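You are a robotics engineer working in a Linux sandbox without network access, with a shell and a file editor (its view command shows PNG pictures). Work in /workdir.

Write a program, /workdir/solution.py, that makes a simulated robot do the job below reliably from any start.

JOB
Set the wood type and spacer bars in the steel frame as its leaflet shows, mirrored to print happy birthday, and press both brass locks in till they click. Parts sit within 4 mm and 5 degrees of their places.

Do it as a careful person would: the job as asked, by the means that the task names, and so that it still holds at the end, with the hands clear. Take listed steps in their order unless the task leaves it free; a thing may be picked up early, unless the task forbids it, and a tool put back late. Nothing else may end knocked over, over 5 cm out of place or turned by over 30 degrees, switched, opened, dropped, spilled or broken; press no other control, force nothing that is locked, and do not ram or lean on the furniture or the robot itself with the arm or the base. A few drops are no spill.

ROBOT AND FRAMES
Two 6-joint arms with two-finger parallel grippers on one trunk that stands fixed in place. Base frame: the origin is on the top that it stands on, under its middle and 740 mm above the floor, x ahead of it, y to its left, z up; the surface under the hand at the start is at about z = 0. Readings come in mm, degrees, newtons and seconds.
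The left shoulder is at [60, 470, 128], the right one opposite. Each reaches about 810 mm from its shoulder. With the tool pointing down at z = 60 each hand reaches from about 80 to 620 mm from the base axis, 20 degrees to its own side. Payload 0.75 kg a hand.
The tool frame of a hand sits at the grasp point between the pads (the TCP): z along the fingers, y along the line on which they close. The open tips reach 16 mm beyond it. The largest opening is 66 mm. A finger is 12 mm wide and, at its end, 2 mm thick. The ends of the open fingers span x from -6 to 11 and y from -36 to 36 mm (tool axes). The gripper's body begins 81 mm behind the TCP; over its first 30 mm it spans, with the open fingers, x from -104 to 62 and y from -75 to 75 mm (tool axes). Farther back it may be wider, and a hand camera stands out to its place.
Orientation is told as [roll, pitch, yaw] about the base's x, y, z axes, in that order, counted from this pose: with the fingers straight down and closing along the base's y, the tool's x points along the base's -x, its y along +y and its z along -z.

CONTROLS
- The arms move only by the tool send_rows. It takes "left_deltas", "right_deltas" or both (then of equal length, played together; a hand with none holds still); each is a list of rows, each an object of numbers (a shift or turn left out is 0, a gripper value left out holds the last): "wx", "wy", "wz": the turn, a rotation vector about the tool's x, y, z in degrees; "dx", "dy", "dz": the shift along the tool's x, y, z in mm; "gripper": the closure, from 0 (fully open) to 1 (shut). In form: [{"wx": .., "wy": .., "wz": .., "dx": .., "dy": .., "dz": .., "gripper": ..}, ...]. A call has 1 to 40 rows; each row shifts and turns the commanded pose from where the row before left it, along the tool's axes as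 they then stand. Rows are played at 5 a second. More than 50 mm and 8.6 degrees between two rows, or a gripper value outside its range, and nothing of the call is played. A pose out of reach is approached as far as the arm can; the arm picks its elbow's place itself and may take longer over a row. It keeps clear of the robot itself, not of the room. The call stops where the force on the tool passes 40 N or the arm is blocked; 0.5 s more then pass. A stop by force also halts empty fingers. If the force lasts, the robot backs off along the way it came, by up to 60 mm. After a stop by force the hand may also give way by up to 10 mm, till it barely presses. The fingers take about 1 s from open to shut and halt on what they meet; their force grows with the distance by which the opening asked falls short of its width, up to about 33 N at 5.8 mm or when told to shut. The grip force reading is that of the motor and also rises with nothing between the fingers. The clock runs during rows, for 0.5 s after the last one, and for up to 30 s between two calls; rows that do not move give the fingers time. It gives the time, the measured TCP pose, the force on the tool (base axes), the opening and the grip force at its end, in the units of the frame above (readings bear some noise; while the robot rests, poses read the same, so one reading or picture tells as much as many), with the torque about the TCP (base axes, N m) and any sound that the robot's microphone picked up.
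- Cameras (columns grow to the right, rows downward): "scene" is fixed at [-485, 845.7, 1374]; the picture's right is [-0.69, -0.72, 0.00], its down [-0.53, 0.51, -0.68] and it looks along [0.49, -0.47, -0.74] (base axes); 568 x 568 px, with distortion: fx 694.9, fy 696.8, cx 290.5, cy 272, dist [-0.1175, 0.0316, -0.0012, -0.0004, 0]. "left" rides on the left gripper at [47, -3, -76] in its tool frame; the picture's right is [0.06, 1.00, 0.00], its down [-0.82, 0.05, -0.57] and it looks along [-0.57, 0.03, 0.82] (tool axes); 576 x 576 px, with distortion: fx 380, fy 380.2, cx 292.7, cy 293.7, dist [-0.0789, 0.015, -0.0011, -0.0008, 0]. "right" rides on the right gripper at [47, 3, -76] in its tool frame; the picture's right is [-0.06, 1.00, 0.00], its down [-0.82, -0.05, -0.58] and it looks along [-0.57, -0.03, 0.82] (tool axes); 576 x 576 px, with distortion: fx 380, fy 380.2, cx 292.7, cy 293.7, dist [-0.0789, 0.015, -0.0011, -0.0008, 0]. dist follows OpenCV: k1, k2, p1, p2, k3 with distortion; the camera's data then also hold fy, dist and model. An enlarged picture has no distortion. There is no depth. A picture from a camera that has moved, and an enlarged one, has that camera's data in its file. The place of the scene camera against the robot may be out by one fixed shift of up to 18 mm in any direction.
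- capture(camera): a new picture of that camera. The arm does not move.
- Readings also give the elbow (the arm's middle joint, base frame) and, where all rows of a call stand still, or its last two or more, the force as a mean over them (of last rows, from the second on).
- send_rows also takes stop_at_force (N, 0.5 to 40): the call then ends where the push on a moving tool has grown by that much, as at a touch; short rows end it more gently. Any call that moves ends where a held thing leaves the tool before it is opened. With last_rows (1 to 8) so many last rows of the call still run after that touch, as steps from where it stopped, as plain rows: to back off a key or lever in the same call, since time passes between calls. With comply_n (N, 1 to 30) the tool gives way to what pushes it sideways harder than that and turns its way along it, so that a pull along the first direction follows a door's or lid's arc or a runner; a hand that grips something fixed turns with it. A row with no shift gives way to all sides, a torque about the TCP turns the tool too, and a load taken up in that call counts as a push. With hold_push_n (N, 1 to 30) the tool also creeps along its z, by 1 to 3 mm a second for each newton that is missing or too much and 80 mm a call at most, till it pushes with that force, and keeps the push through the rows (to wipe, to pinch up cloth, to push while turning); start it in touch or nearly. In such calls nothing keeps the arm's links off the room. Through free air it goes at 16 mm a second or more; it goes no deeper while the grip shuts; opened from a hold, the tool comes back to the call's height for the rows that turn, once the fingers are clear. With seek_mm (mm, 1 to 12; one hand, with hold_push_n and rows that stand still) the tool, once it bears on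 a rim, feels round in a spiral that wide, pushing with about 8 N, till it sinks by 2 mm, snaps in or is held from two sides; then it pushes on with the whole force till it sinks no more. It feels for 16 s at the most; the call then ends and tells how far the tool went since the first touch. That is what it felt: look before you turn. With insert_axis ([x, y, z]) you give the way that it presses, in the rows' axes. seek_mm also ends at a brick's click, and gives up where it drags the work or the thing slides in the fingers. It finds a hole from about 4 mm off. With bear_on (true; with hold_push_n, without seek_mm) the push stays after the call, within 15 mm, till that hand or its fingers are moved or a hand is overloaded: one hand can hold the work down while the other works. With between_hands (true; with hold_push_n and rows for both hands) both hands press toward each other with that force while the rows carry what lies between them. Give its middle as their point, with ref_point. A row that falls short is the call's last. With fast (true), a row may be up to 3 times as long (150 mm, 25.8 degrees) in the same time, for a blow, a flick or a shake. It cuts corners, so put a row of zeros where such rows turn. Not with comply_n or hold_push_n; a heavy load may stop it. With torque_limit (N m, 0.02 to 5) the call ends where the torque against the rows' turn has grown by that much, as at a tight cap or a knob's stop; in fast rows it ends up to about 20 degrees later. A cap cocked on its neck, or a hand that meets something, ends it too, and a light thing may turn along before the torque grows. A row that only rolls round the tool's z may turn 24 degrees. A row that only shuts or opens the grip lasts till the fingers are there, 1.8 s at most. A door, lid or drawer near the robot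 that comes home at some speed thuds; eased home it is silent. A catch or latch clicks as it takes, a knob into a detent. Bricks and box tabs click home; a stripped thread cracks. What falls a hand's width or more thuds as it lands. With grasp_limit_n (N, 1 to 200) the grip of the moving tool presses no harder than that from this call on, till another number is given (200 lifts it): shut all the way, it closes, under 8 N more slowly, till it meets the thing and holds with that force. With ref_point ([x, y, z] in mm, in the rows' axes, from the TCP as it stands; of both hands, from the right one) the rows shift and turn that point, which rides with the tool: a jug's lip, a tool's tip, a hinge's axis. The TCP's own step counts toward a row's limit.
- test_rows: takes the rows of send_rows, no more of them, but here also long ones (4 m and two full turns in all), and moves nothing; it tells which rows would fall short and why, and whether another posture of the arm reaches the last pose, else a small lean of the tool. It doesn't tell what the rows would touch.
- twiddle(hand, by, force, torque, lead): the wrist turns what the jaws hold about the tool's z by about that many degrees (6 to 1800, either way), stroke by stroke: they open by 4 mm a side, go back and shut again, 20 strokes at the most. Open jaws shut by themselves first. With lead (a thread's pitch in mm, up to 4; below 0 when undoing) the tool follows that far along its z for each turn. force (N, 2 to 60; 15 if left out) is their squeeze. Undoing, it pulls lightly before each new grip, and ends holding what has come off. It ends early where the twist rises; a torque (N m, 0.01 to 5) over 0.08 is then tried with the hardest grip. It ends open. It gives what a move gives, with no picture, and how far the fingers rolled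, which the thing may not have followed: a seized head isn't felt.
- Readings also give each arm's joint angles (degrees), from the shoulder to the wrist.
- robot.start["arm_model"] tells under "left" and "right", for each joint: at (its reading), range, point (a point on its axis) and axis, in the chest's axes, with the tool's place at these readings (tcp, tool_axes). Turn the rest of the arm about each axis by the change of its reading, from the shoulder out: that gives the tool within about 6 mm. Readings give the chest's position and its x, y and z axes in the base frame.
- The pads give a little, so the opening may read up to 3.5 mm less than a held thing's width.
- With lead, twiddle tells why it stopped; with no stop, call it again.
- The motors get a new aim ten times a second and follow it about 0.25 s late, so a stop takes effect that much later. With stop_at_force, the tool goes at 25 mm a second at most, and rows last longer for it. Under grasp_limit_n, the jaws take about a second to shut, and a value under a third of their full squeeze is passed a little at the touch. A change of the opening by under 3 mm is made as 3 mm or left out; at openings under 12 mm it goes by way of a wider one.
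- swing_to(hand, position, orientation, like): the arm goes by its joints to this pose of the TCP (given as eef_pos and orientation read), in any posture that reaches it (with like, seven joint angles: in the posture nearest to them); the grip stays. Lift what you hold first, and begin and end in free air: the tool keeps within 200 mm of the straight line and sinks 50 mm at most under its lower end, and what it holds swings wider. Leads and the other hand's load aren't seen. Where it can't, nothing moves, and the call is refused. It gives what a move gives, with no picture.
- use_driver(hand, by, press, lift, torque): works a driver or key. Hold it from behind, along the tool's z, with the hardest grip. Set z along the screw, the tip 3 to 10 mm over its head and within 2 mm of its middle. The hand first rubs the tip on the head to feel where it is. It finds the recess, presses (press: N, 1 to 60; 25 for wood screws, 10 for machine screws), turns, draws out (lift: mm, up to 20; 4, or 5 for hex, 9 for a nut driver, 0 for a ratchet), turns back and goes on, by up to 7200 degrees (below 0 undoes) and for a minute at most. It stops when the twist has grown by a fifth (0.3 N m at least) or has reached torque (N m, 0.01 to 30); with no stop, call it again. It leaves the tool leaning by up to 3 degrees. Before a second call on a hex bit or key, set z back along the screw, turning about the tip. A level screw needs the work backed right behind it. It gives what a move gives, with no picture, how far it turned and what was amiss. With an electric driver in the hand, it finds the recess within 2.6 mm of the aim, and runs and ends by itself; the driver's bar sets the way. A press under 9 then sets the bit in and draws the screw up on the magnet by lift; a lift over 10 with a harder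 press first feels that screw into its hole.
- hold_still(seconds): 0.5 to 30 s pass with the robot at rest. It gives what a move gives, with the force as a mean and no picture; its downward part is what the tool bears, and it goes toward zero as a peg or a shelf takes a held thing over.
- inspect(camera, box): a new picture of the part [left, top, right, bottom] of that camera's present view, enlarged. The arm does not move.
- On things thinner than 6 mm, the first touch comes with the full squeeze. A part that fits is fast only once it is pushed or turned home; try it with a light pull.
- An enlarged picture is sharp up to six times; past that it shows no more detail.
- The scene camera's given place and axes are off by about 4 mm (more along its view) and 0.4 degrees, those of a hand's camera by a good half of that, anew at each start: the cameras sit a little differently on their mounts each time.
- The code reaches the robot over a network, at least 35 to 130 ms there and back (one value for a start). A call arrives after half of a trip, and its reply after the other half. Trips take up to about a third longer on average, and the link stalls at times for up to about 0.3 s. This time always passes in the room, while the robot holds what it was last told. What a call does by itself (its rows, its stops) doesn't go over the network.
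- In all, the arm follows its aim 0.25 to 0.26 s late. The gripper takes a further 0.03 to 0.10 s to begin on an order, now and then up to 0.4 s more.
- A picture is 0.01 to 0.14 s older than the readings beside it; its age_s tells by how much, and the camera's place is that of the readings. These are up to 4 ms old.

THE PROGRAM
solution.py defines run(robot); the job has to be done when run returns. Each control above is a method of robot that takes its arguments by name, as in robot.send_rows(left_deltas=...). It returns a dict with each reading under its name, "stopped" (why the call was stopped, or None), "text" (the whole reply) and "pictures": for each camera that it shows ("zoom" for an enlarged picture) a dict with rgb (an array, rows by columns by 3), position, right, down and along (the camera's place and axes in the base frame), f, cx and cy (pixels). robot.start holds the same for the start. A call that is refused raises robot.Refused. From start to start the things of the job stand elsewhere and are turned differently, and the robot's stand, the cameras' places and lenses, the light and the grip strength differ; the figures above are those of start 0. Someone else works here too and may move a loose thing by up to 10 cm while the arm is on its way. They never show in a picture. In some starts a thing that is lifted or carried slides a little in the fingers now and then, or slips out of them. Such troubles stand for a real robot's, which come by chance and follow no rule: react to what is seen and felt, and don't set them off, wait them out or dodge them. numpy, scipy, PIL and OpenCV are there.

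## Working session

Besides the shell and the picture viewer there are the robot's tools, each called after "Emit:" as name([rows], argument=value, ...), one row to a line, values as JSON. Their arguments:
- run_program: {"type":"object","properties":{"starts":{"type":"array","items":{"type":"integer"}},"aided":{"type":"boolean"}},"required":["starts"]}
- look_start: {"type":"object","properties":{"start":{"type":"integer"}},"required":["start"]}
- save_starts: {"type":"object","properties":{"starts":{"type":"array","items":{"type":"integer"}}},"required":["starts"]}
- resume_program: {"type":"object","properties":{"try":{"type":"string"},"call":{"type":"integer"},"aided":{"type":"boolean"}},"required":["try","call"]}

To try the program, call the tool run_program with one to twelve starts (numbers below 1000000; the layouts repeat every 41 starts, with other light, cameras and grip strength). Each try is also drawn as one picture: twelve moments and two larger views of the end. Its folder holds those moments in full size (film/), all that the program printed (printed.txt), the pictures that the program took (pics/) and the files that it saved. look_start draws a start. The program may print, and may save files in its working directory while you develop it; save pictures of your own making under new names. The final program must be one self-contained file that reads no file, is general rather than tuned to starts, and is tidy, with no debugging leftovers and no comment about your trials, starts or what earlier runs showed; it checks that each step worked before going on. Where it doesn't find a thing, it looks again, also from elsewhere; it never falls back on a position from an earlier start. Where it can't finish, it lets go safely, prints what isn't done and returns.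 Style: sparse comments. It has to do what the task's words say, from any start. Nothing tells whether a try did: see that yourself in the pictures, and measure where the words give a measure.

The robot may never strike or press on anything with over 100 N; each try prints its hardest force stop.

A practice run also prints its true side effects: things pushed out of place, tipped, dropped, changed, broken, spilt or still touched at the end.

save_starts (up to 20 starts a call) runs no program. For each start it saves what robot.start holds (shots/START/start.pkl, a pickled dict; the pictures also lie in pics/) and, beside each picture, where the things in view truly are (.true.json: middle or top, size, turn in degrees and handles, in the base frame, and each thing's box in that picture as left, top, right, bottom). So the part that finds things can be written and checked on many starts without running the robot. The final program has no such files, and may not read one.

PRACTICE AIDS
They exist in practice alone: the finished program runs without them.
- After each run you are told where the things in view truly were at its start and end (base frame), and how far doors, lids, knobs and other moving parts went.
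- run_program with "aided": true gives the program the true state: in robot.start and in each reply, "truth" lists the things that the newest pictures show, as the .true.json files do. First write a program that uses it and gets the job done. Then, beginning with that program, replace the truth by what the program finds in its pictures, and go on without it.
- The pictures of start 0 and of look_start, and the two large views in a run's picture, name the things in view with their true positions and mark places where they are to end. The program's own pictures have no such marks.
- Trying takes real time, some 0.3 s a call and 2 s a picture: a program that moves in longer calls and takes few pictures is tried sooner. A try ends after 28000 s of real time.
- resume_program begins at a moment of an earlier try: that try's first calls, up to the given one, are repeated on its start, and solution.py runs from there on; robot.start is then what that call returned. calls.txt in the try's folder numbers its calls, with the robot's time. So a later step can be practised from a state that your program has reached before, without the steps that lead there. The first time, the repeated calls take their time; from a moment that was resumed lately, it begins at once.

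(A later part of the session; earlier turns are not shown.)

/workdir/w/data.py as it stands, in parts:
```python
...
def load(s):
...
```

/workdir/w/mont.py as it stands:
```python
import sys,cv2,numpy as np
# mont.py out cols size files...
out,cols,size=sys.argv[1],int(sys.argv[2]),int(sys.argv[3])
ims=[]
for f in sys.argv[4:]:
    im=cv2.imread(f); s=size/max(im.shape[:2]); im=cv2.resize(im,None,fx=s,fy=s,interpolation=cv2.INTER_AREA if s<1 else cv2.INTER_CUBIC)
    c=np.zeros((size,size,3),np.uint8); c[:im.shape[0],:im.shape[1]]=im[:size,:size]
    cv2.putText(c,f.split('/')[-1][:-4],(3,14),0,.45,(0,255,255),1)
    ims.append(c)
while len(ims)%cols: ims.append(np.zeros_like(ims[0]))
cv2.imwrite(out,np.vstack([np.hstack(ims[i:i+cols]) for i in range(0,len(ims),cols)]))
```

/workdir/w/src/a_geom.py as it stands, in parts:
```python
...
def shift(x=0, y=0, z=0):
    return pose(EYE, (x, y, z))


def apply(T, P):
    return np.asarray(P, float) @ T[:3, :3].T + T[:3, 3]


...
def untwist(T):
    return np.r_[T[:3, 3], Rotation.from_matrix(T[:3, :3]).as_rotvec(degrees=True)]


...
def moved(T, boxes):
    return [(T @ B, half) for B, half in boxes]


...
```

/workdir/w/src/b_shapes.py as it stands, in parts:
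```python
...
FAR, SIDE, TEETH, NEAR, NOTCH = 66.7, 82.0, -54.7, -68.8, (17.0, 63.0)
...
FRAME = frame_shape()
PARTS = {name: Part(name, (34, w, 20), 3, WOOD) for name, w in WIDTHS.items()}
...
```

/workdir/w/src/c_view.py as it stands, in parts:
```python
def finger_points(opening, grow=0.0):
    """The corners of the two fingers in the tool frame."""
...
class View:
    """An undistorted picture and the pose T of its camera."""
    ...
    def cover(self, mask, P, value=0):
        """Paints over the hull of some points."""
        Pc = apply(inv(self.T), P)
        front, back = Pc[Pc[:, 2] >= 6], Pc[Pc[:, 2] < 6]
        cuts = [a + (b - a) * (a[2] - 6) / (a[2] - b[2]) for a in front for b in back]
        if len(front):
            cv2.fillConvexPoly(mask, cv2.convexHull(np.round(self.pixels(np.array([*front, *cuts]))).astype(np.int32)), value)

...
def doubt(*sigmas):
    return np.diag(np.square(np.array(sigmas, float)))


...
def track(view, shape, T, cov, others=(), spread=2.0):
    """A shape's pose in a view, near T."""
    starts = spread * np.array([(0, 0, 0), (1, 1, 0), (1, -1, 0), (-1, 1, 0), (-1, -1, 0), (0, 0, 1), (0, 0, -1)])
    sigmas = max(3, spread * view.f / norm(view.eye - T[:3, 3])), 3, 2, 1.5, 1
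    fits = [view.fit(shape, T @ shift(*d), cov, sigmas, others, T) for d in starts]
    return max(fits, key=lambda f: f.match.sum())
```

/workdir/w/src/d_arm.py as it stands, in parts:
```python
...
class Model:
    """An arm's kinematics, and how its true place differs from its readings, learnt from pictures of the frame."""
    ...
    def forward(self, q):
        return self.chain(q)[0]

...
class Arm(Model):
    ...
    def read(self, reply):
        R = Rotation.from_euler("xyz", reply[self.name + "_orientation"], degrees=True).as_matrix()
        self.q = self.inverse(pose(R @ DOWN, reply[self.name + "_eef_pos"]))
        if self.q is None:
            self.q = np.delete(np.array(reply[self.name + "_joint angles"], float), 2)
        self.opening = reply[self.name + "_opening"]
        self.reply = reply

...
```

```bash
cd /workdir/w; cat src/f_fetch.py src/g_job.py dev.py build.py
```

```text
def above(T, height):
    return shift(z=height) @ T


def pad_at(R, point):
    """The tool pose with axes R that has the middle of its pads' ends at a point."""
    return pose(R, point) @ shift(-3.8, 0, -11)


def leaning(side, tilt):
    """Tool axes that close along x and lean to the arm's own side, with the camera looking down."""
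    return Rz(90 * side) @ Ry(tilt) @ DOWN


class Grasp:
    def __init__(self, arm, thing, T, G, opening, rest=None):
        self.arm, self.thing, self.G, self.opening, self.rest = arm, thing, G, opening, rest
        self.T = T @ G
        self.width = 2 * np.abs(G[:3, 1]) @ thing.part.half


class Fetcher(Bench):
    """Gets a part into a hand the way it has to be held, setting it down and turning it first where needed."""

    def opening_for(self, arm, T, width, obstacles, least):
        if arm.reaches(T) is None or arm.reaches(above(T, 60)) is None:
            return None
        for gap in (16, 11, 7):
            opening = min(width + gap, 66)
            if all(obstacles.room(above(T, z), opening) > least for z in (0, 14, 35)):
                return opening
        return None

    def direct_grasps(self, thing, place, obstacles, least=0.8):
        part, options = thing.part, []
        for arm, flip, tilt in itertools.product(self.arms, (0, 180)[:1 + part.twofold], (25, 18, 32, 10)):
            if part.kind == "bar":
                pads = [(abs(y - 30) / 4, (0, arm.side * y, 4.5)) for y in (30, 42, 18)]
            else:
                pads = [(3 * k, (0, 0, part.half[2] - depth)) for k, depth in enumerate((5.5, 3.2))]
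            for cost, pad in pads:
                G = pad_at(leaning(arm.side, tilt), pad)
                T = thing.T @ pose(Rz(flip))
                q = arm.reaches(T @ G)
                if q is not None:
                    cost += abs(tilt - 25) / 3 + abs(q[3]) / 25 + abs(q[5]) / 100 - arm.side * thing.p[1] / 40
                    options.append((cost, arm, T, G))
        for _, arm, T, G in sorted(options, key=lambda o: o[0]):
            if all(arm.reaches(place @ shift(y=-12 * arm.side, z=z) @ G, 8) is not None for z in (0, 60)):
                opening = self.opening_for(arm, T @ G, 2 * part.half[0], obstacles, least)
                if opening:
                    yield Grasp(arm, thing, T, G, opening)

    def other_grasps(self, thing, obstacles, flips, least=0.8):
        """Grasps for moving a part, each with the part's axis that is to point up afterwards."""
        part, k = thing.part, np.abs(thing.T[2, :3]).argmax()
        up, options = EYE[k] * np.sign(thing.T[2, k]), []
        for axis, s in itertools.product(range(3), (-1, 1)):
            if axis == k or part.half[axis] > 26:
                continue
            y = s * EYE[axis]
            x = np.cross(y, -up)
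            turns = [(new, tilt) for new, tilts in ((x, (-50, -55, -45)), (-x, (40, 35, 45))) for tilt in tilts if new[2] > up[2]]
            for new, tilt in turns if flips else [(up, t) for t in (0, 15, -15, 30, -30, -45)]:
                slides = (0, -25, 25, -50, 50) if part.kind == "bar" else (0,)
                for arm, lift, slide in itertools.product(self.arms, (0, 3, 6), slides):
                    height = np.abs(up) @ part.half
                    pad = up * (max(9.5 - height if flips else height - 6, 0) + lift) + x * slide
                    if pad @ up > height - (1 if flips else -1):
                        continue
                    G = pad_at(np.column_stack([x, y, -up]) @ Ry(tilt), pad)
                    q = arm.reaches(thing.T @ G)
                    if q is not None:
                        cost = lift + abs(slide) / 5 + abs(q[3]) / 25 - arm.side * thing.p[1] / 40 + 2 * (axis > 0)
                        options.append((cost + (abs(tilt + 5) - 45 if flips else abs(tilt)) ** 2 / 100, arm, G, new))
        for _, arm, G, new in sorted(options, key=lambda o: o[0]):
            opening = self.opening_for(arm, thing.T @ G, 2 * np.abs(G[:3, 1]) @ part.bulk[1], obstacles, least)
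            if opening:
                yield Grasp(arm, thing, thing.T, G, opening), new

    def resting_places(self, grasp, up, obstacles):
        """Free places and turns on the slab where a grasp can leave its part with the given axis up."""
        arm, part = grasp.arm, grasp.thing.part
        R = next(R for R in RESTS.values() if (R @ up)[2] > 0.9)
        x0, x1, y0, y1 = self.slab
        spots = grid(np.arange(x0 + 35, x1 - 60, 25), np.arange(y0 + 35, y1 - 30, 25), (SLAB + 45,))
        clutter = Obstacles([t.box for t in self.things if t is not grasp.thing] + moved(self.frame, FRAME.solids))
        free = clutter.gaps(spots - (0, 0, 32)).min(0)
        cost = norm(spots[:, :2] - (290, 170 * arm.side), axis=1) / 6 - np.minimum(free, 75)
        used = []
        for spot in spots[np.argsort(cost)]:
            if len(used) < 10 and all(norm(spot - u) > 55 for u in used):
                used.append(spot)
                poses = [pose(Rz(a) @ R, (*spot[:2], SLAB + part.drop(R))) for a in range(0, 360, 15)]
                joints = [(arm.reaches(T @ grasp.G, 3), T) for T in poses]
                for _, T in sorted([(abs(q[3]) + abs(q[5]) / 5, T) for q, T in joints if q is not None], key=lambda c: c[0]):
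                    if clutter.clearance(apply(T, part.rim[0])) > 15 and self.opening_for(arm, T @ grasp.G, grasp.width, obstacles, 0.8):
                        yield T

    def plan(self, thing, place):
        obstacles = self.obstacles(thing)
        for least in (0.8, -1.5, -5):
            if thing.upright:
                for grasp in self.direct_grasps(thing, place, obstacles, least):
                    if self.allowed(grasp):
                        return grasp
            for flips in (False,) if thing.upright else (True, False):
                for grasp, up in itertools.islice(filter(lambda g: self.allowed(g[0]), self.other_grasps(thing, obstacles, flips, least)), 5):
                    for T in itertools.islice(self.resting_places(grasp, up, obstacles), 40):
                        later = Thing(thing.part, T)
                        follow = self.direct_grasps(later, place, obstacles) if later.upright else self.other_grasps(later, obstacles, True)
                        if next(follow, None):
                            grasp.rest = T
                            return grasp
        return None

    def allowed(self, grasp):
        """Asks the robot about grasps near its own body, which it keeps clear of."""
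        arm = grasp.arm
        if Obstacles(ROBOT).room(grasp.T, grasp.opening) > 25:
            return True
        route = self.route(arm, above(grasp.T, 60), 66)
        if route is None:
            return False
        self.use(arm)
        qs = arm.swings(route)
        qs = qs[::len(qs) // 30 + 1] + [arm.joints(above(grasp.T, z)) for z in (60, 30, 0)]
        return "fall short" not in self.robot.test_rows(**{arm.name + "_deltas": arm.rows(qs)})["text"]

    def choose(self, name):
        """The thing to go for next: the part itself, or else whatever may turn out to be it."""
        part = PARTS[name]

        def rank(t):
            if t.part is part and (t.upright or part.kind != "block"):
                return 3 - t.tries + (t.score > 85) + t.close + min(t.score, 999) / 1000
            if t.part.kind == part.kind == "block" and not t.upright:
                return 2.5 - t.tries - abs(t.part.half[1] - part.half[1]) / 100 + (t.score > 85)
            return -9 if t.close else 1.5 - t.tries - t.sure - t.score / 1000

        best = max(self.things, key=rank, default=None)
        return best if best and rank(best) > 0.5 else None

    def inspect(self, thing, grasp):
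        """Looks closely at a thing, and returns what lies there now."""
        view = None
        if thing.upright and grasp and grasp.T[2, 2] < -0.7 and grasp.T[2, 0] > -0.1 and not thing.tries:
            self.use(grasp.arm)
            self.travel(grasp.arm, above(grasp.T, 60), 66)
            view = grasp.arm.view()
        else:
            arm = grasp.arm if grasp else self.nearest_arm(thing.p)
            far = 200 if thing.part.kind == "bar" else 160
            toward = EYE[2] + 0.35 * thing.tries * Rz(130 * thing.tries)[:, 0]
            if not thing.upright:
                face = thing.T[:3, 2]
                sides = [toward + 0.75 * s * face for s in (1, -1)]
                toward = min(sides, key=lambda d: next(self.outlooks(arm, thing.p, far, d), (99,))[0] - 4 * d @ face)
            view = self.look(arm, thing.p, far, toward)
        if view is None:
            thing.tries += 1
            return None
        found = self.notice(view, thing.p, 140 if thing.part.kind == "bar" else 100, thing)
        seen = next((t for t in found if t.overlaps(thing)), None)
        if seen:
            seen.tries, seen.close = thing.tries, True
        elif thing in self.things:
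            thing.tries += 1
        else:
            self.search_near(thing.p)
        return seen

    def search_near(self, p):
        view = self.look(self.nearest_arm(p), np.array([p[0], p[1], 20.0]), 290)
        if view:
            self.notice(view, p, 200)

    def pick(self, grasp):
        arm, thing = grasp.arm, grasp.thing
        self.use(arm)
        if norm(untwist(inv(arm.T) @ above(grasp.T, 60)) / (2, 2, 2, 1, 1, 1)) > 12:
            self.travel(arm, above(grasp.T, 60), grasp.opening)
        arm.glide([above(grasp.T, 25)], 12, opening=grasp.opening)
        arm.settle(above(grasp.T, 15), 1.0, 2)
        arm.glide([grasp.T], 6, touching=True)
        arm.grip(0, 6)
        if abs(arm.opening - grasp.width + 1) > 5:
            arm.grip(grasp.opening, 4)
            arm.glide([above(grasp.T, 60)], 12)
            thing.tries, thing.close = thing.tries + 1, False
            return False
        self.things.remove(thing)
        arm.held = Thing(thing.part, grasp.G)
        arm.glide([above(grasp.T, 60)], 12)
        return True

    def set_down(self, arm, T):
        part, goal = arm.held.part, T @ arm.held.T
        self.travel(arm, above(goal, 40))
        arm.settle(above(goal, 10), 1.5, 2)
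        arm.glide([above(goal, -3)], 4, touching=True)
        arm.grip(min(arm.opening + 14, 66), 4)
        arm.held = None
        arm.glide([above(goal, 55)], 12)
        self.things.append(Thing(part, T, 100))

    def fetch(self, name, place):
        searches = 0
        for _ in range(30):
            thing = self.choose(name)
            if thing is None:
                searches += 1
                if searches > 2:
                    break
                for arm in self.arms:
                    for view in self.survey_views(arm, searches):
                        self.notice(view, view.eye, 250)
                continue
            wanted = thing.part.name == name or thing.part.kind == PARTS[name].kind and not thing.upright
            seen = self.inspect(thing, self.plan(thing, place) if wanted else None)
            if seen is None or not (seen.part.name == name or seen.part.kind == PARTS[name].kind and not seen.upright):
                continue
            grasp = self.plan(seen, place) if seen.lead > 6 or seen.tries > 1 else None
            if grasp is None:
                seen.tries += 1
            elif self.pick(grasp):
                if grasp.rest is None:
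                    return grasp.arm
                self.set_down(grasp.arm, grasp.rest)
        raise Failure(f"no {name} could be found and taken")


SETBACK = 8.0


def slots():
    """The leaflet's steps: lists of parts with their poses in the frame, each row starting from the -y wall."""
    steps, x = [], FAR
    for names in (["bar"], ROWS[0][::-1], ["bar"], ROWS[1][::-1], ["bar"]):
        step, y = [], -81.0 - (len(names) > 1)
        for part in (PARTS[name] for name in names):
            step.append((part, shift(x - part.half[0], y + part.half[1], FLOOR + part.half[2])))
            y += 2 * part.half[1]
        steps.append(step)
        x -= 2 * part.half[0]
    lock = PARTS["lock"]
    return steps + [[(lock, shift((NEAR + TEETH) / 2, s * np.mean(NOTCH), FLOOR + lock.half[2])) for s in (-1, 1)]]


class Job(Fetcher):
    def sight(self, arm):
        """A picture over the frame. Returns it with the frame's pose as this hand sees it, and updates the grip."""
        view = arm.view()
        others = self.set_parts()
        if arm.held:
            part = arm.held.part
            fit = track(view, part, view.tool @ inv(arm.held.T), doubt(0.7, 3, 3, 4, 1.5, 1.5))
            arm.held.T, arm.held.quality = inv(fit.T) @ view.tool, fit.quality
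            others.append(Thing(part, fit.T).box)
        A = adjoint(inv(self.frame) @ view.T)
        fit = track(view, FRAME, self.frame, A @ arm.camera_doubt(arm.q) @ A.T + doubt(2, 2, 0.1, 0.01, 0.01, 0.7), others)
        if fit.quality < 0.45:
            raise Failure("the frame is not where it was")
        self.frame = level(fit.T, SLAB)
        return view, fit.T

    def measure(self, view, F, thing):
        """Fits a part that was set in the frame."""
        others = [Thing(t.part, F @ t.T).box for t in self.placed if t is not thing] + moved(F, FRAME.solids)
        fit = track(view, thing.part, F @ thing.T, doubt(2, 2, 1.5, 2, 2, 3), others)
        return inv(F) @ fit.T, fit.quality

    def put(self, arm, P, ways, free_height=26):
        """Takes the held part along poses given as (x, y, z, roll) from P: the first in free air, the rest by touch."""
        part = arm.held.part

        def hand(F, x, y, z, roll):
            return F @ P @ pose(Rx(roll), (x, y, z)) @ arm.held.T

        x, y, z, roll = ways[0]
        self.use(arm)
        self.travel(arm, hand(self.frame, x, y, max(z, free_height) + 14, roll))
        view, F = self.sight(arm)
        arm.settle(hand(F, x, y, max(z, free_height), roll))
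        arm.settle(hand(F, *ways[0]), 1.0, 2)
        for way in ways[1:]:
            arm.glide([hand(F, *way)], 3, touching=True)
            self.trace(inv(P) @ inv(F) @ arm.T @ inv(arm.held.T), way)
        T = inv(F) @ arm.T @ inv(arm.held.T)
        arm.grip(arm.opening + 6, 4)
        arm.held = None
        arm.glide([above(arm.T, 20), above(arm.T, 55)], 7)
        arm.grip(66, 3)
        thing = Thing(part, pose(EYE, (T[0, 3], T[1, 3], P[2, 3])))
        self.placed.append(thing)
        view, F = self.sight(arm)
        thing.T, thing.quality = self.measure(view, F, thing)
        self.trace(inv(P) @ thing.T, thing.quality)
        return thing

    def trace(self, T, note):
        pass

    def push(self, strokes, height):
        """Pushes forward with shut fingertips. A stroke is (y, from x, to x, top) of a part's near face."""
        while strokes:
            y, x0, _, _ = strokes[0]

            def tip(F, arm, x, y, z, top):
                lean = (top - height) * np.tan(np.radians(25))
                return F @ pose(leaning(arm.side, 25), (x, y - arm.side * lean, FLOOR + z)) @ shift(-3.5, 0, -16)

            def able(arm, stroke):
                return all(arm.reaches(tip(self.frame, arm, stroke[2], stroke[0], z, stroke[3]), 5) is not None for z in (0, 60))

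            arm = max(self.arms, key=lambda a: 2 * able(a, strokes[0]) + (a is self.active))
            self.use(arm)
            self.travel(arm, tip(self.frame, arm, x0 - 8, y, 55, 20), 66)
            _, F = self.sight(arm)
            arm.grip(0, 5)
            first = True
            while strokes and (first or able(arm, strokes[0])):
                y, x0, x1, top = strokes.pop(0)
                thick = 1.5 + 0.35 * (top - height)
                start = tip(F, arm, x0 - thick - 4.5, y, height, top)
                if first:
                    arm.settle(above(start, 14), 1.0, 2)
                arm.glide([start], 6)
                arm.glide([tip(F, arm, x1 - thick + 3, y, height, top)], 3, touching=True)
                self.trace(inv(tip(F, arm, x1 - thick, y, height, top)) @ arm.T, "push")
                arm.glide([start], 8)
                first = False
            arm.glide([above(start, 50)], 12, opening=66)

    def set_block(self, part, P, first, last):
        arm = self.fetch(part.name, self.frame @ P)
        edge = -SIDE if first else self.placed[-1].p[1] + self.placed[-1].part.half[1]
        P = shift(P[0, 3] - SETBACK, edge + part.half[1], P[2, 3])
        if last:
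            ways = [(0, 5, 14, 0), (0, -3, 14, 0), (0, -1.5, -2.5, 0)]
        else:
            ways = [(0, 6, 2, 0), (0, -3.5, 1.5, 0), (0, -2, -2, 0)]
        self.put(arm, P, ways)

    def set_bar(self, part, P, last):
        arm = self.fetch("bar", self.frame @ P)
        s = arm.side
        if last:
            self.put(arm, P, [(-4, 3 * s, 26, 8 * s), (1, 3 * s, 25, 8 * s), (0.5, 3 * s, 14, 8 * s), (0.5, -3 * s, 14, 8 * s)], 36)
        else:
            thing = self.put(arm, shift(-SETBACK) @ P, [(0, 4 * s, 10, 5 * s), (0, -4 * s, 9.5, 5 * s), (0, -2 * s, -2, 0)], 32)
            self.push([(0, thing.p[0] - 8.5, P[0, 3] - 8.5, 15)], 7)
            thing.T = P

    def set_lock(self, part, P):
        arm = self.fetch("lock", self.frame @ P)
        s = arm.side
        self.put(arm, P, [(-2, 3 * s, 12, 0), (2, 0, 12, 0), (1, 0, 0, 0)], 22)

    def do(self, step, index):
        steps = slots()
        part, P = steps[step][index]
        if part.kind == "bar":
            self.set_bar(part, P, step == 4)
        elif part.kind == "lock":
            self.set_lock(part, P)
        else:
            last = index == len(steps[step]) - 1
            self.set_block(part, P, index == 0, last)
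            if last:
                row = self.placed[-len(steps[step]):]
                self.push([(t.p[1], t.p[0] - 17, P[0, 3] - 17, 20) for t in row[::-1]], 14)
                for t in row:
                    t.T = shift(P[0, 3], t.p[1], P[2, 3])
import pickle,copyreg,time,os,sys,traceback
np.set_printoptions(precision=1,suppress=True,linewidth=200)
def _part(n): return PARTS[n]
class Spy:
    def __init__(s,r): s.r=r;s.n=0;s.Refused=r.Refused;s.start=r.start;s.t=r.start.get('t',0)
    def __getattr__(s,k):
        f=getattr(s.r,k)
        def g(**kw):
            s.n+=1;out=f(**kw);s.t=out.get('t',s.t)
            if out.get('stopped'): print('  STOP',s.n,out['stopped'])
            for key in out:
                if 'sound' in key or 'hear' in key: print('  SOUND',s.n,key,out[key])
            return out
        return g
def freeze(job):
    def th(t): return None if t is None else {**t.__dict__,'part':t.part.name}
    d={k:v for k,v in job.__dict__.items() if k not in('robot','arms','things','placed','active')}
    return dict(d=d,things=[th(t) for t in job.things],placed=[th(t) for t in job.placed],active=job.active and job.active.name,
      arms=[{**{k:v for k,v in a.__dict__.items() if k not in('robot','reply')},'held':th(a.held)} for a in job.arms])
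def thaw(job,S):
    def th(d):
        if d is None: return None
        t=Thing(PARTS[d['part']],d['T']);t.__dict__.update({k:v for k,v in d.items() if k!='part'});return t
    job.__dict__.update(S['d']);job.things=[th(d) for d in S['things']];job.placed=[th(d) for d in S['placed']]
    for a,d in zip(job.arms,S['arms']): a.__dict__.update(d);a.held=th(d['held'])
    job.active=next((a for a in job.arms if a.name==S['active']),None)
VIEWS={};MOVES=[]
def desc(t): return f'{t.part.name}{"" if t.upright else "_"}@{t.p.round().astype(int).tolist()} {t.score:.0f}/{t.lead:.0f}'
def instrument(job,spy):
    def wrap(cls,name,post):
        f=getattr(cls,name)
        def g(self,*a,**k):
            out=f(self,*a,**k);post(self,out,*a,**k);return out
        setattr(cls,name,g)
    def pv(arm,v): VIEWS[spy.n]=dict(T=v.T,tool=v.tool,op=arm.opening,arm=arm.name,state=freeze(job));v.n=spy.n
    wrap(Arm,'view',pv)
    f0=Arm.follow
    def fo(arm,qs,*a,**k):
        g0,a0=arm.goal,arm.q;out=f0(arm,qs,*a,**k);MOVES.append((spy.n,arm.name,g0,a0,np.array(qs),arm.q,k.get('touching',False),arm.held is not None));return out
    Arm.follow=fo
    wrap(Job,'inspect',lambda j,o,t,g:print(f'  [{spy.n}] inspect',desc(t),'->',o and desc(o)))
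    wrap(Job,'pick',lambda j,o,g:print(f'  [{spy.n}] pick',g.arm.name,o,'open %.1f/%.1f'%(g.arm.opening,g.width),'tilt %.0f'%np.degrees(np.arcsin(g.T[2,0])),'q',g.arm.q.round(),'' if g.rest is None else f'rest {g.rest[:3,3]}'))
    wrap(Job,'sight',lambda j,o,a:print(f'  [{spy.n}] sight F',untwist(o[1]),a.held and f'G {untwist(inv(pose(leaning(a.side,25)))@pose(a.held.T[:3,:3]))[3:]} pad {apply(a.held.T,(3.8,0,11))} q{a.held.quality:.2f}'))
    Job.trace=lambda j,T,note:print('     ',untwist(T),note if not isinstance(note,float) else round(note,2))
def run(robot):
    spy=Spy(robot);job=Job(spy);instrument(job,spy);todo=[(i,k) for i,s in enumerate(slots()) for k in range(len(s))];done=0
    try:
        if RESUME:
            S=pickle.load(open(RESUME,'rb'));thaw(job,S);done=S['done'];spy.n=S['n']
        else:
            job.explore();print('slab',np.array(job.slab),[desc(t) for t in job.things],'cpu %.0f'%time.process_time())
        for i in range(done,min(len(todo),UNTIL)+1):
            pickle.dump({**freeze(job),'done':i,'n':spy.n},open(f'state{i}.pkl','wb'))
            print('== step',i,'call',spy.n,'t',spy.t,'cpu %.0f'%time.process_time())
            if i<min(len(todo),UNTIL): job.do(*todo[i])
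        if EXTRA: EXTRA(job,spy)
    except Exception: traceback.print_exc(file=sys.stdout)
    finally: pickle.dump(dict(views=VIEWS,moves=MOVES),open('dev.pkl','wb'))
import glob,sys
s=''.join(open(f).read() for f in sorted(glob.glob('/workdir/w/src/*.py')))
for f in sys.argv[1:]: s+='\n'+open(f).read()
open('/workdir/solution.py','w').write(s)
```

```bash
cd /workdir; cat runs/012_start0/printed.txt | cut -c1-260; ls runs/012_start0 runs/012_start0/pics | head -80
```

```text
slab [ 196.5  558.5 -380.6  409.4] ['bar@[357, 262, 16] 656/263', 'bar@[486, 318, 17] 557/223', 'bar@[477, -265, 18] 552/221', 'lock_@[370, -330, 16] 252/3', 'A@[137, -130, 9] 228/91', 'flower@[478, 131, 20] 225/90', 'bar@[427, 432, 7] 217/87', 'lock_@[387, -1
== step 0 call 48 t 106.9 cpu 67
  [52] inspect bar@[357, 262, 16] 656/263 -> bar@[362, 267, 16] 399/160
  [59] pick left True open 15.9/17.0 tilt 24 q [ 52.  17.  98. -24.  76. -58.] 
  [62] sight F [329.9  14.8   8.    0.1  -0.1   4.9] G [-0.  -0.8 -0.1] pad [ 0.2 29.4  4.4] q0.79
      [ 2.4 -1.2  9.2  5.6  0.3  0.1] (0, -4, 9.5, 5)
      [ 2.5 -0.8  0.9 -0.  -0.  -0. ] (0, -2, -2, 0)
  [72] sight F [329.4  14.6   8.8   0.1   0.2   4.9] None
      [ 2.4 -0.8  0.5  0.1  0.   0.1] 0.88
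  [74] sight F [329.1  14.6  10.1  -0.    0.4   4.9] None
      [ 0.8  2.9 -0.5 -0.6 -0.3  0.5] push
== step 1 call 81 t 204.1 cpu 71
  [87] inspect flower@[478, 131, 20] 225/90 -> None
  [90] inspect flower@[455, 177, 20] 187/75 -> flower@[456, 179, 21] 185/74
  [97] pick left True open 32.9/34.0 tilt 25 q [ 49.  31.  76. -28.  73. -87.] 
  [100] sight F [327.4  15.1   9.3  -0.1   0.1   5. ] G [-0.  -1.7  0.1] pad [0.2 0.1 4.2] q0.70
      [ 3.5 -2.7 13.1 -0.9 -0.6  0.1] (0, -3.5, 1.5, 0)
      [ 3.7 -3.1 13.1 -1.2 -0.6  0.3] (0, -2, -2, 0)
  [111] sight F [328.   14.6   9.1  -0.    0.2   4.8] None
      [ 3.1 -0.1  0.6 -0.1 -0.5 -1.1] 0.31
== step 2 call 111 t 268.9 cpu 81
  [115] inspect H@[225, -120, 18] 195/71 -> H@[226, -118, 21] 160/64
  [122] pick right True open 32.9/34.0 tilt 25 q [ 72.  23.  87. -10.  92. -26.] 
  [124] sight F [328.9  14.4   8.6  -0.   -0.    4.5] G [0.7 0.8 0.7] pad [ 0.5 -2.2  2.2] q0.77
      [ 1.6  9.9 12.6  1.8 -1.4  0.6] (0, -3.5, 1.5, 0)
      [ 2.7  9.4 12.4  2.2 -1.5  0.6] (0, -2, -2, 0)
  [135] sight F [328.5  14.6   8.7  -0.1  -0.2   4.7] None
      [ 4.3  7.2  0.   0.4  0.1 -0.1] 0.17
== step 3 call 135 t 322.1 cpu 86
Traceback (most recent call last):
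  File "solution.py", line 1514, in run
    if i<min(len(todo),UNTIL): job.do(*todo[i])
                               ~~~~~~^^^^^^^^^^
  File "solution.py", line 1453, in do
    self.set_block(part, P, index == 0, last)
    ~~~~~~~~~~~~~~^^^^^^^^^^^^^^^^^^^^^^^^^^^
  File "solution.py", line 1420, in set_block
    arm = self.fetch(part.name, self.frame @ P)
  File "solution.py", line 1304, in fetch
    seen = self.inspect(thing, self.plan(thing, place) if wanted else None)
  File "solution.py", line 1492, in g
    out=f(self,*a,**k);post(self,out,*a,**k);return out
  File "solution.py", line 1233, in inspect
    self.travel(grasp.arm, above(grasp.T, 60), 66)
    ~~~~~~~~~~~^^^^^^^^^^^^^^^^^^^^^^^^^^^^^^^^^^^
  File "solution.py", line 956, in travel
    raise Failure("the arm was stopped on its way")
<run_path>.Failure: the arm was stopped on its way
runs/012_start0:
calls.txt
dev.pkl
film
film.png
pics
printed.txt
solution.py
state0.pkl
state1.pkl
state2.pkl
state3.pkl

runs/012_start0/pics:
000_left.json
000_left.png
000_right.json
000_right.png
000_scene.json
000_scene.png
004_left.json
004_left.png
007_left.json
007_left.png
009_left.json
009_left.png
012_left.json
012_left.png
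014_left.json
014_left.png
017_left.json
017_left.png
021_left.json
021_left.png
023_left.json
023_left.png
026_left.json
026_left.png
028_left.json
028_left.png
031_left.json
031_left.png
035_right.json
035_right.png
038_right.json
038_right.png
040_right.json
040_right.png
043_right.json
043_right.png
045_right.json
045_right.png
048_right.json
048_right.png
052_right.json
052_right.png
054_right.json
054_right.png
057_right.json
057_right.png
059_right.json
059_right.png
062_right.json
062_right.png
067_left.json
067_left.png
080_left.json
080_left.png
091_left.json
091_left.png
094_left.json
094_left.png
107_left.json
107_left.png
109_left.json
109_left.png
113_left.json
113_left.png
124_left.json
124_left.png
```

View /workdir/runs/012_start0/film.png

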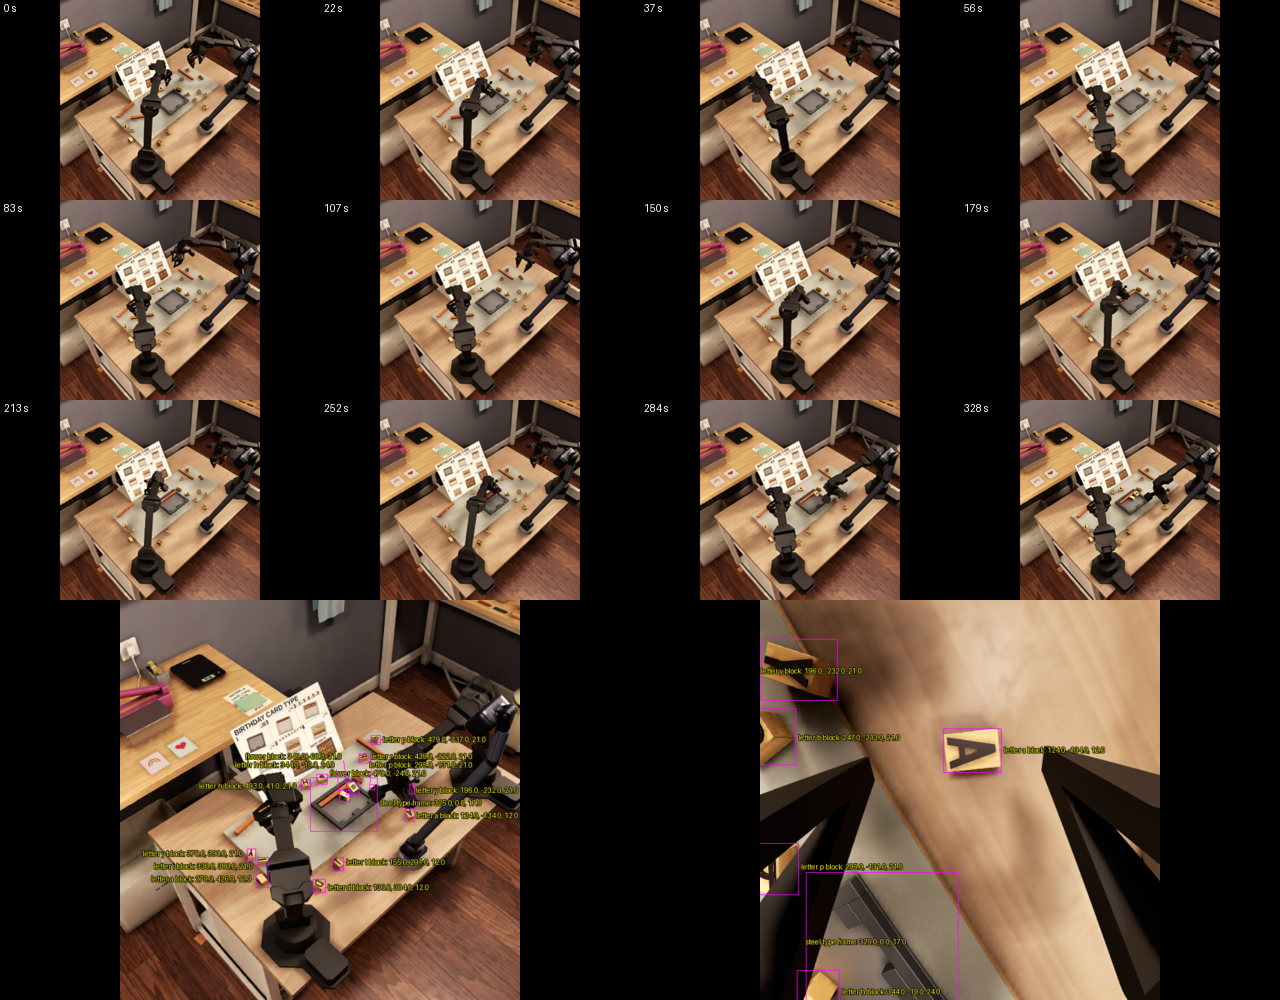

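```bash
cd /workdir; ls runs/012_start0/pics | grep png | tail -16; cat runs/012_start0/calls.txt | cut -c1-150 | sed -n '95,140p'
```

```text
054_right.png
057_right.png
059_right.png
062_right.png
067_left.png
080_left.png
091_left.png
094_left.png
107_left.png
109_left.png
113_left.png
124_left.png
137_left.png
141_right.png
152_right.png
164_right.png
95 235.5 s send_rows
96 238.1 s send_rows
97 240.4 s send_rows
98 249.1 s send_rows
99 250.5 s send_rows
100 250.5 s capture
101 252.4 s send_rows
102 253.8 s send_rows
103 255.2 s send_rows
104 256.9 s send_rows
105 258.5 s send_rows
106 260.7 s send_rows
107 262.2 s send_rows
108 263.8 s send_rows
109 267.2 s send_rows
110 268.9 s send_rows
111 269.0 s capture
112 274.0 s send_rows
113 274.0 s test_rows
114 279.1 s send_rows
115 279.1 s capture
116 283.8 s test_rows
117 285.6 s send_rows
118 287.1 s send_rows
119 288.5 s send_rows
120 290.3 s send_rows
121 292.6 s send_rows
122 295.0 s send_rows
123 302.9 s send_rows
124 302.9 s capture
125 304.6 s send_rows
126 305.9 s send_rows
127 307.3 s send_rows
128 309.3 s send_rows
129 311.1 s send_rows
130 313.9 s send_rows
131 315.4 s send_rows
132 317.2 s send_rows
133 320.6 s send_rows
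134 322.1 s send_rows
135 322.2 s capture
136 328.4 s send_rows
```

```bash
cd /workdir; P=runs/012_start0/pics; python3 w/mont.py w/a.png 3 520 $P/094_left.png $P/107_left.png $P/109_left.png $P/124_left.png $P/137_left.png $P/152_right.png
```

```text
(no output)
```

View /workdir/w/a.png

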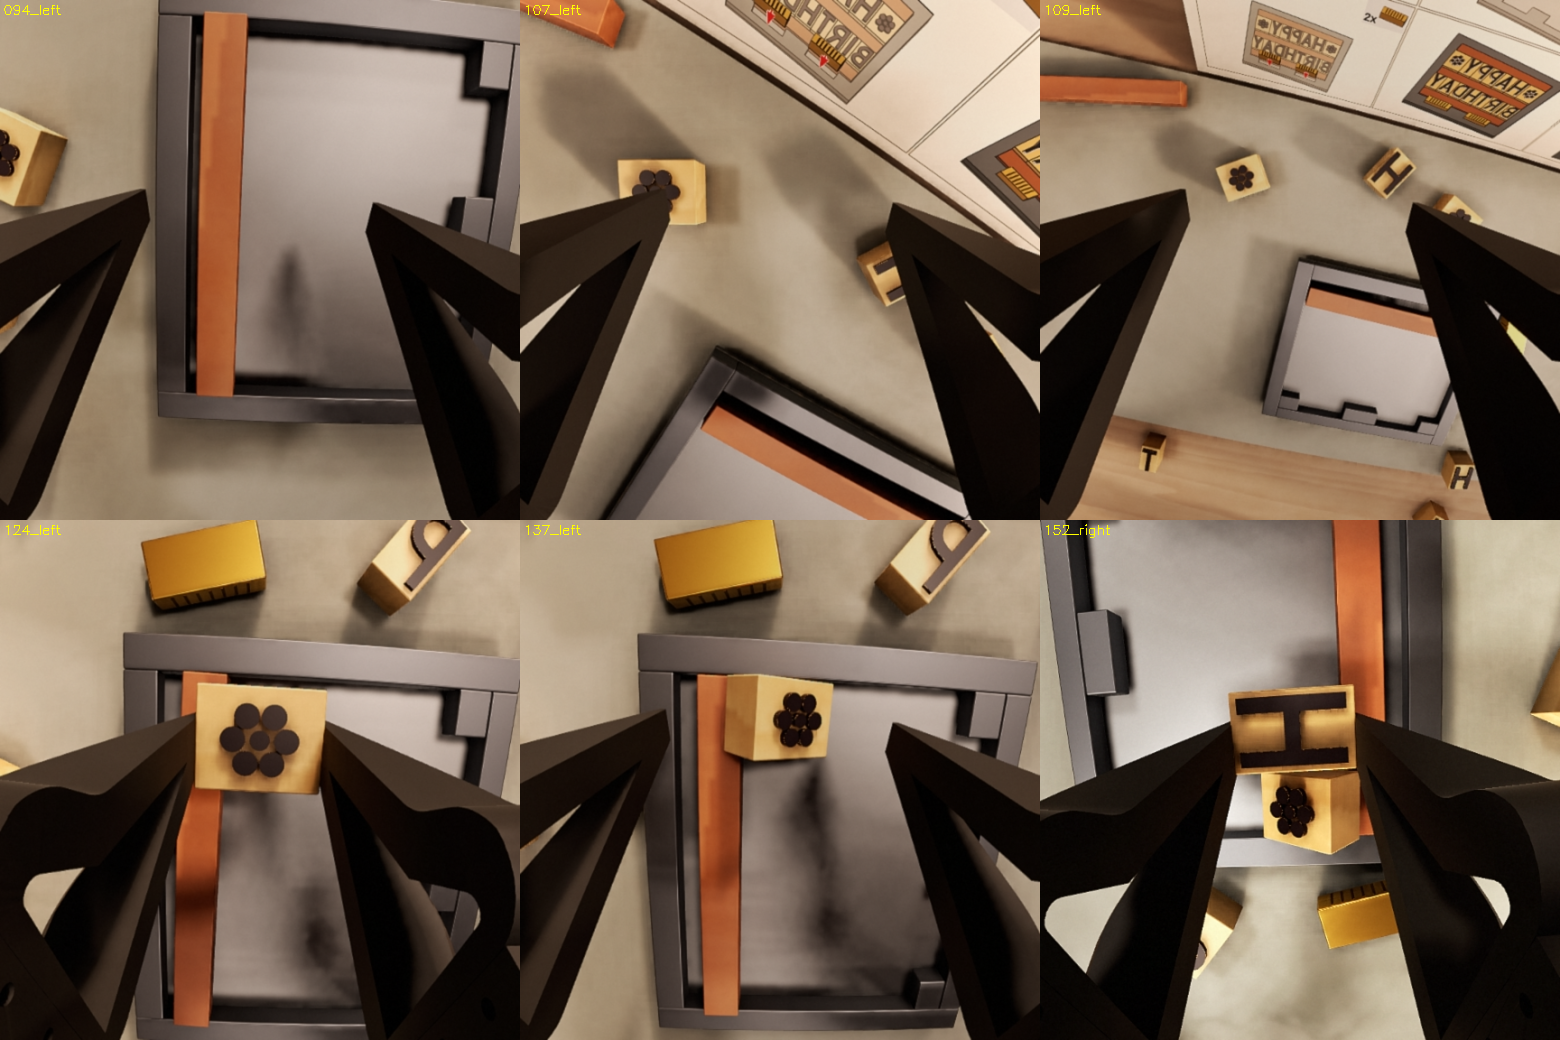

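```bash
cd /workdir/w; cat lib.py; cat > runlib.py <<'E'
exec(open('/workdir/w/lib.py').read())
import pickle,json,glob,os
from PIL import Image
class R0:
    Refused=Exception
    def __init__(s,start): s.start=start
def load_run(d):
    D=pickle.load(open(d+'/dev.pkl','rb'))
    files=sorted([f for f in glob.glob(d+'/pics/*.png') if not os.path.basename(f).startswith('000_')],key=lambda f:int(os.path.basename(f).split('_')[0]))
    files=files[len(files)-len(D['views']):]
    out={}
    for (n,v),f in zip(sorted(D['views'].items()),files):
        j=json.load(open(f[:-3]+'json'));j['rgb']=np.array(Image.open(f).convert('RGB'))
        V=View(j,v['T']);V.tool=v['tool'];V.open=V.free.copy();V.state=v['state'];V.file=f;V.op=v['op'];V.arm=v['arm']
        for P in finger_points(v['op'],1.0): V.cover(V.free,apply(V.tool,P))
        out[n]=V
    return out,D['moves']
E
cat > x1.py <<'E'
exec(open('/workdir/w/runlib.py').read())
V,M=load_run('/workdir/runs/012_start0')
print(list(V))
for n in (72,74,100,111,124):
    v=V[n];F=track(v,FRAME,v.state['d']['frame'],doubt(3,3,3,1,1,1)).T
    f=track(v,PARTS['bar'],F@shift(FAR-8.5-4,0,12.5),doubt(4,2,2,1,1,2),moved(F,FRAME.solids))
    print(n,untwist(F),untwist(inv(F)@f.T)-[FAR-8.5,0,12.5,0,0,0],f.quality)
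m=Model(1)
for n,name,g0,a0,qs,q,t,h in M:
    if 60<n<111:
        print(n,name,len(qs),t,h,'cmd',m.forward(qs[-1])[:3,3],'err',m.forward(q)[:3,3]-m.forward(qs[-1])[:3,3],'dq',np.round(qs[-1]-g0,2),'eq',np.round(q-qs[-1],2))
for a in v.state['arms']: print(a['x'])
E
sed -i 's/precision=1/precision=2/' lib.py; python3 x1.py
```

```text
import glob,pickle,sys,time,json
for f in sorted(glob.glob('/workdir/w/src/*.py')): exec(compile(open(f).read(),f,'exec'))
np.set_printoptions(precision=2,suppress=True,linewidth=200)
def jts(r,h): return np.delete(np.array(r[h+'_joint angles']),2)
def draw(view,shape,T,im,fit=None,col=(0,255,0)):
    seen=fit.seen if fit else ~hidden(shape.P,apply(inv(T),view.eye),shape.solids)
    k=im.shape[0]/576
    for i,(u,v) in enumerate(view.project(apply(T,shape.P[seen]))):
        m=fit.match[i] if fit else 1
        if abs(u)<2000 and abs(v)<2000: cv2.circle(im,(round((u+.5)*k-.5),round((v+.5)*k-.5)),1,(255*(1-m),255*m,0) if fit else col,-1)
def save(ims,cols,name='/workdir/w/a.png'):
    ims=list(ims);ims+=[ims[0]*0]*(-len(ims)%cols)
    cv2.imwrite(name,np.vstack([np.hstack(ims[i:i+cols]) for i in range(0,len(ims),cols)])[...,::-1])
[3, 5, 7, 9, 11, 13, 16, 18, 20, 22, 24, 27, 29, 31, 33, 35, 37, 40, 42, 44, 46, 48, 52, 62, 72, 74, 85, 87, 90, 100, 111, 115, 124, 135]
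72 [329.46  14.8    7.58   1.1    1.28   5.01] [-6.04 -0.9   2.15 -0.29 -0.05  0.03] 0.8774574934055832
74 [329.14  14.62  10.04  -0.05   0.52   4.88] [-5.95 -1.76  1.69 -0.02 -2.01  0.09] 0.8629501593537563
100 [328.05  15.     8.78   0.48   0.23   4.97] [-7.66  3.2  -1.17  0.07 -0.59 -0.96] 0.5056095668531316
111 [328.14  14.55   8.65   0.34   0.3    4.86] [-4.21 -1.12  1.07 -0.13 -0.01 -0.06] 0.37661658576520185
124 [328.61  14.55   8.71  -0.2   -0.45   4.66] [-3.72  0.2   0.63 -0.18 -0.02 -0.25] 0.33799512187153136
61 left 38 False True cmd [374.7   43.46  78.26] err [ 1.2   1.64 -3.46] dq [ -2.75  12.02 -18.57  37.48 -18.01 195.9 ] eq [-0.05  0.4  -0.13 -0.56  0.2   0.39]
63 left 2 False True cmd [375.97  42.12  63.45] err [-1.37 -0.92  0.75] dq [ 0.27  1.23  0.18 -0.03 -1.38 -0.19] eq [ 0.14 -0.18  0.2   0.15 -0.2  -0.22]
64 left 1 False True cmd [375.97  42.12  63.45] err [ 0.03 -1.02  1.45] dq [-0.14  0.18 -0.2  -0.15  0.2   0.22] eq [ 0.05 -0.08 -0.12  0.06 -0.04 -0.21]
65 left 1 False True cmd [375.97  42.12  63.45] err [-1.47  1.18 -1.35] dq [-0.05  0.08  0.12 -0.06  0.04  0.21] eq [ 0.09 -0.12  0.43 -0.17 -0.09  0.43]
66 left 3 False True cmd [375.68  42.15  41.47] err [-0.68  0.05 -0.47] dq [-0.1   1.72  1.31  0.77 -3.14 -1.49] eq [ 0.03  0.05 -0.02  0.05  0.14  0.1 ]
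67 left 3 True True cmd [375.92  34.17  40.9 ] err [2.38 2.73 0.1 ] dq [ 0.56  1.13 -1.96 -0.37  0.48  0.82] eq [-0.33  0.21 -0.51 -0.31  0.92  0.11]
68 left 6 True True cmd [374.82  37.03  25.89] err [2.48 1.27 2.91] dq [-1.48 -0.93  6.1   6.86 -7.74 -7.05] eq [-0.32 -0.16 -0.35 -0.06  0.54 -0.16]
70 left 9 False False cmd [377.67  36.16  84.58] err [0.53 0.14 0.32] dq [-0.18 -4.39 -4.5  -2.19  7.95  3.58] eq [-0.03 -0.08  0.1  -0.05 -0.2  -0.01]
73 left 5 False False cmd [361.94   5.11  76.07] err [-0.34 -0.01  1.73] dq [ 3.69  3.21 -3.61 -0.83 -0.6   3.99] eq [ 0.04  0.06 -0.54 -0.22  0.81  0.27]
76 left 5 False False cmd [360.35   7.42  42.98] err [-0.85 -0.72 -0.88] dq [-0.23  1.98  3.78  2.04 -5.5  -2.81] eq [ 0.08  0.07  0.1   0.22 -0.2  -0.33]
77 left 1 False False cmd [360.35   7.42  42.98] err [-0.15 -1.42  0.92] dq [-0.08 -0.07 -0.1  -0.22  0.2   0.33] eq [ 0.02  0.02 -0.13  0.33 -0.09 -0.12]
78 left 3 False False cmd [360.11   7.42  29.01] err [-0.51 -0.32 -0.11] dq [-0.02  1.13  1.01  0.33 -1.82 -0.86] eq [-0.02  0.03 -0.    0.3   0.05 -0.31]
79 left 5 True False cmd [373.18   7.71  28.83] err [-5.78 -0.61  0.87] dq [-1.19  1.43 -2.61 -0.24  1.43 -0.52] eq [ 0.45 -0.34  0.36  0.08  0.44 -0.12]
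80 left 2 False False cmd [360.11   7.42  29.01] err [ 1.19  0.58 -2.91] dq [ 1.21 -1.46  2.62 -0.06 -1.47  0.83] eq [-0.1   0.19  0.31  0.08 -0.67 -0.07]
81 left 5 False False cmd [360.98   7.41  78.91] err [-3.38 -1.41  2.89] dq [ 0.1  -3.89 -4.11 -2.24  7.73  3.42] eq [ 0.39 -0.31 -0.05 -0.14  0.33  0.  ]
84 left 40 False False cmd [476.5  102.72  92.13] err [ 1.7  -0.52  0.57] dq [  -1.66   10.69  -19.74  -44.24   24.37 -228.94] eq [-0.24  0.39 -0.94  0.47  0.42 -0.32]
86 left 7 False False cmd [460.48 106.99 219.46] err [-1.08  0.11 -1.76] dq [ -1.36  -8.17 -11.43   7.74  12.81 -26.74] eq [ 0.07 -0.34  0.93  0.03 -0.51  0.17]
89 left 7 False False cmd [456.85 150.27  92.31] err [0.75 0.43 1.39] dq [ -0.22  -2.17  29.51  -9.06 -19.69  31.33] eq [-0.13 -0.02 -0.27  0.13  0.24  0.04]
92 left 3 False False cmd [458.   151.39  57.77] err [-1.    1.81  1.73] dq [-0.09  2.52  2.88 -0.89 -4.54  1.96] eq [ 0.06 -0.41  0.47 -0.33  0.13  0.44]
93 left 2 False False cmd [457.98 151.37  47.75] err [-0.28  0.33 -2.45] dq [-0.06  1.17  0.25  0.03 -1.45  0.3 ] eq [ 0.04  0.19  0.2  -0.19 -0.21  0.29]
94 left 1 False False cmd [457.98 151.37  47.75] err [ 0.62 -1.47  1.35] dq [-0.04 -0.19 -0.2   0.19  0.21 -0.29] eq [ 0.02 -0.01 -0.28  0.13 -0.03 -0.34]
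95 left 3 True False cmd [457.94 151.35  32.73] err [ 0.56  0.35 -0.33] dq [-0.02  1.23  1.23 -0.6  -1.9   1.46] eq [-0.02  0.18 -0.21 -0.1   0.23 -0.03]
97 left 6 False True cmd [458.06 151.44  92.8 ] err [-0.46 -0.24 -0.  ] dq [ 0.   -4.28 -4.76  1.69  8.06 -4.43] eq [ 0.02  0.02 -0.06  0.13  0.11 -0.3 ]
99 left 41 False True cmd [352.04 -52.83  70.54] err [-0.34  2.93 -3.14] dq [  8.18   9.16 -12.78  41.58 -14.64 232.97] eq [ 0.03  0.01  0.38 -0.61  0.26  0.09]
101 left 2 False True cmd [350.78 -52.03  56.99] err [ 1.62 -0.87  2.81] dq [ 0.31  1.34 -0.6  -0.42 -0.13  0.58] eq [-0.01 -0.08 -0.34 -0.27 -0.01  0.28]
102 left 1 False True cmd [350.78 -52.03  56.99] err [ 0.42 -0.77 -0.89] dq [ 0.01  0.08  0.34  0.27  0.01 -0.28] eq [ 0.01  0.13 -0.03  0.03 -0.27  0.05]
103 left 1 False True cmd [350.78 -52.03  56.99] err [ 0.32  0.03 -1.49] dq [-0.01 -0.13  0.03 -0.03  0.27 -0.05] eq [-0.03  0.16 -0.    0.01 -0.09  0.01]
104 left 3 False True cmd [350.37 -52.    33.01] err [ 2.23 -4.4  11.99] dq [ 0.03  1.33  2.02  0.6  -3.3  -1.09] eq [-0.05 -0.56 -1.    0.33  0.24 -0.07]
105 left 2 False True cmd [350.37 -52.    33.01] err [ 1.83 -4.7  11.39] dq [ 0.05  0.56  1.   -0.33 -0.24  0.07] eq [ 0.11 -0.78 -0.42  0.04 -0.55 -0.01]
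106 left 5 True True cmd [350.7  -61.47  32.45] err [ 3.4   0.97 11.45] dq [ 0.42  2.67 -3.   -0.52  1.9   1.1 ] eq [-0.33 -1.26  0.32  0.06 -0.08 -0.24]
107 left 2 True True cmd [350.59 -59.97  28.96] err [ 3.61 -0.83 14.84] dq [-0.08 -0.07  0.82  0.17 -0.71 -0.33] eq [-0.28 -1.3  -0.2   0.1   0.17 -0.  ]
109 left 11 False False cmd [354.91 -60.57  92.36] err [ -2.91   6.77 -24.96] dq [-0.32 -3.3  -6.1  -1.07  8.32  2.07] eq [-0.04  1.77  0.88 -0.32  0.67  0.02]
[ -3.97  -0.47   0.11   1.77  -0.91  -4.16 -27.54  -0.38  -0.56   0.    -0.28  -0.06  -0.02  -0.01   0.08]
[ 3.9   0.43 -0.49 -0.63  0.54  1.14 36.32 -0.8  -1.12 -0.09 -0.07 -0.04 -0.    0.08  0.07]
```

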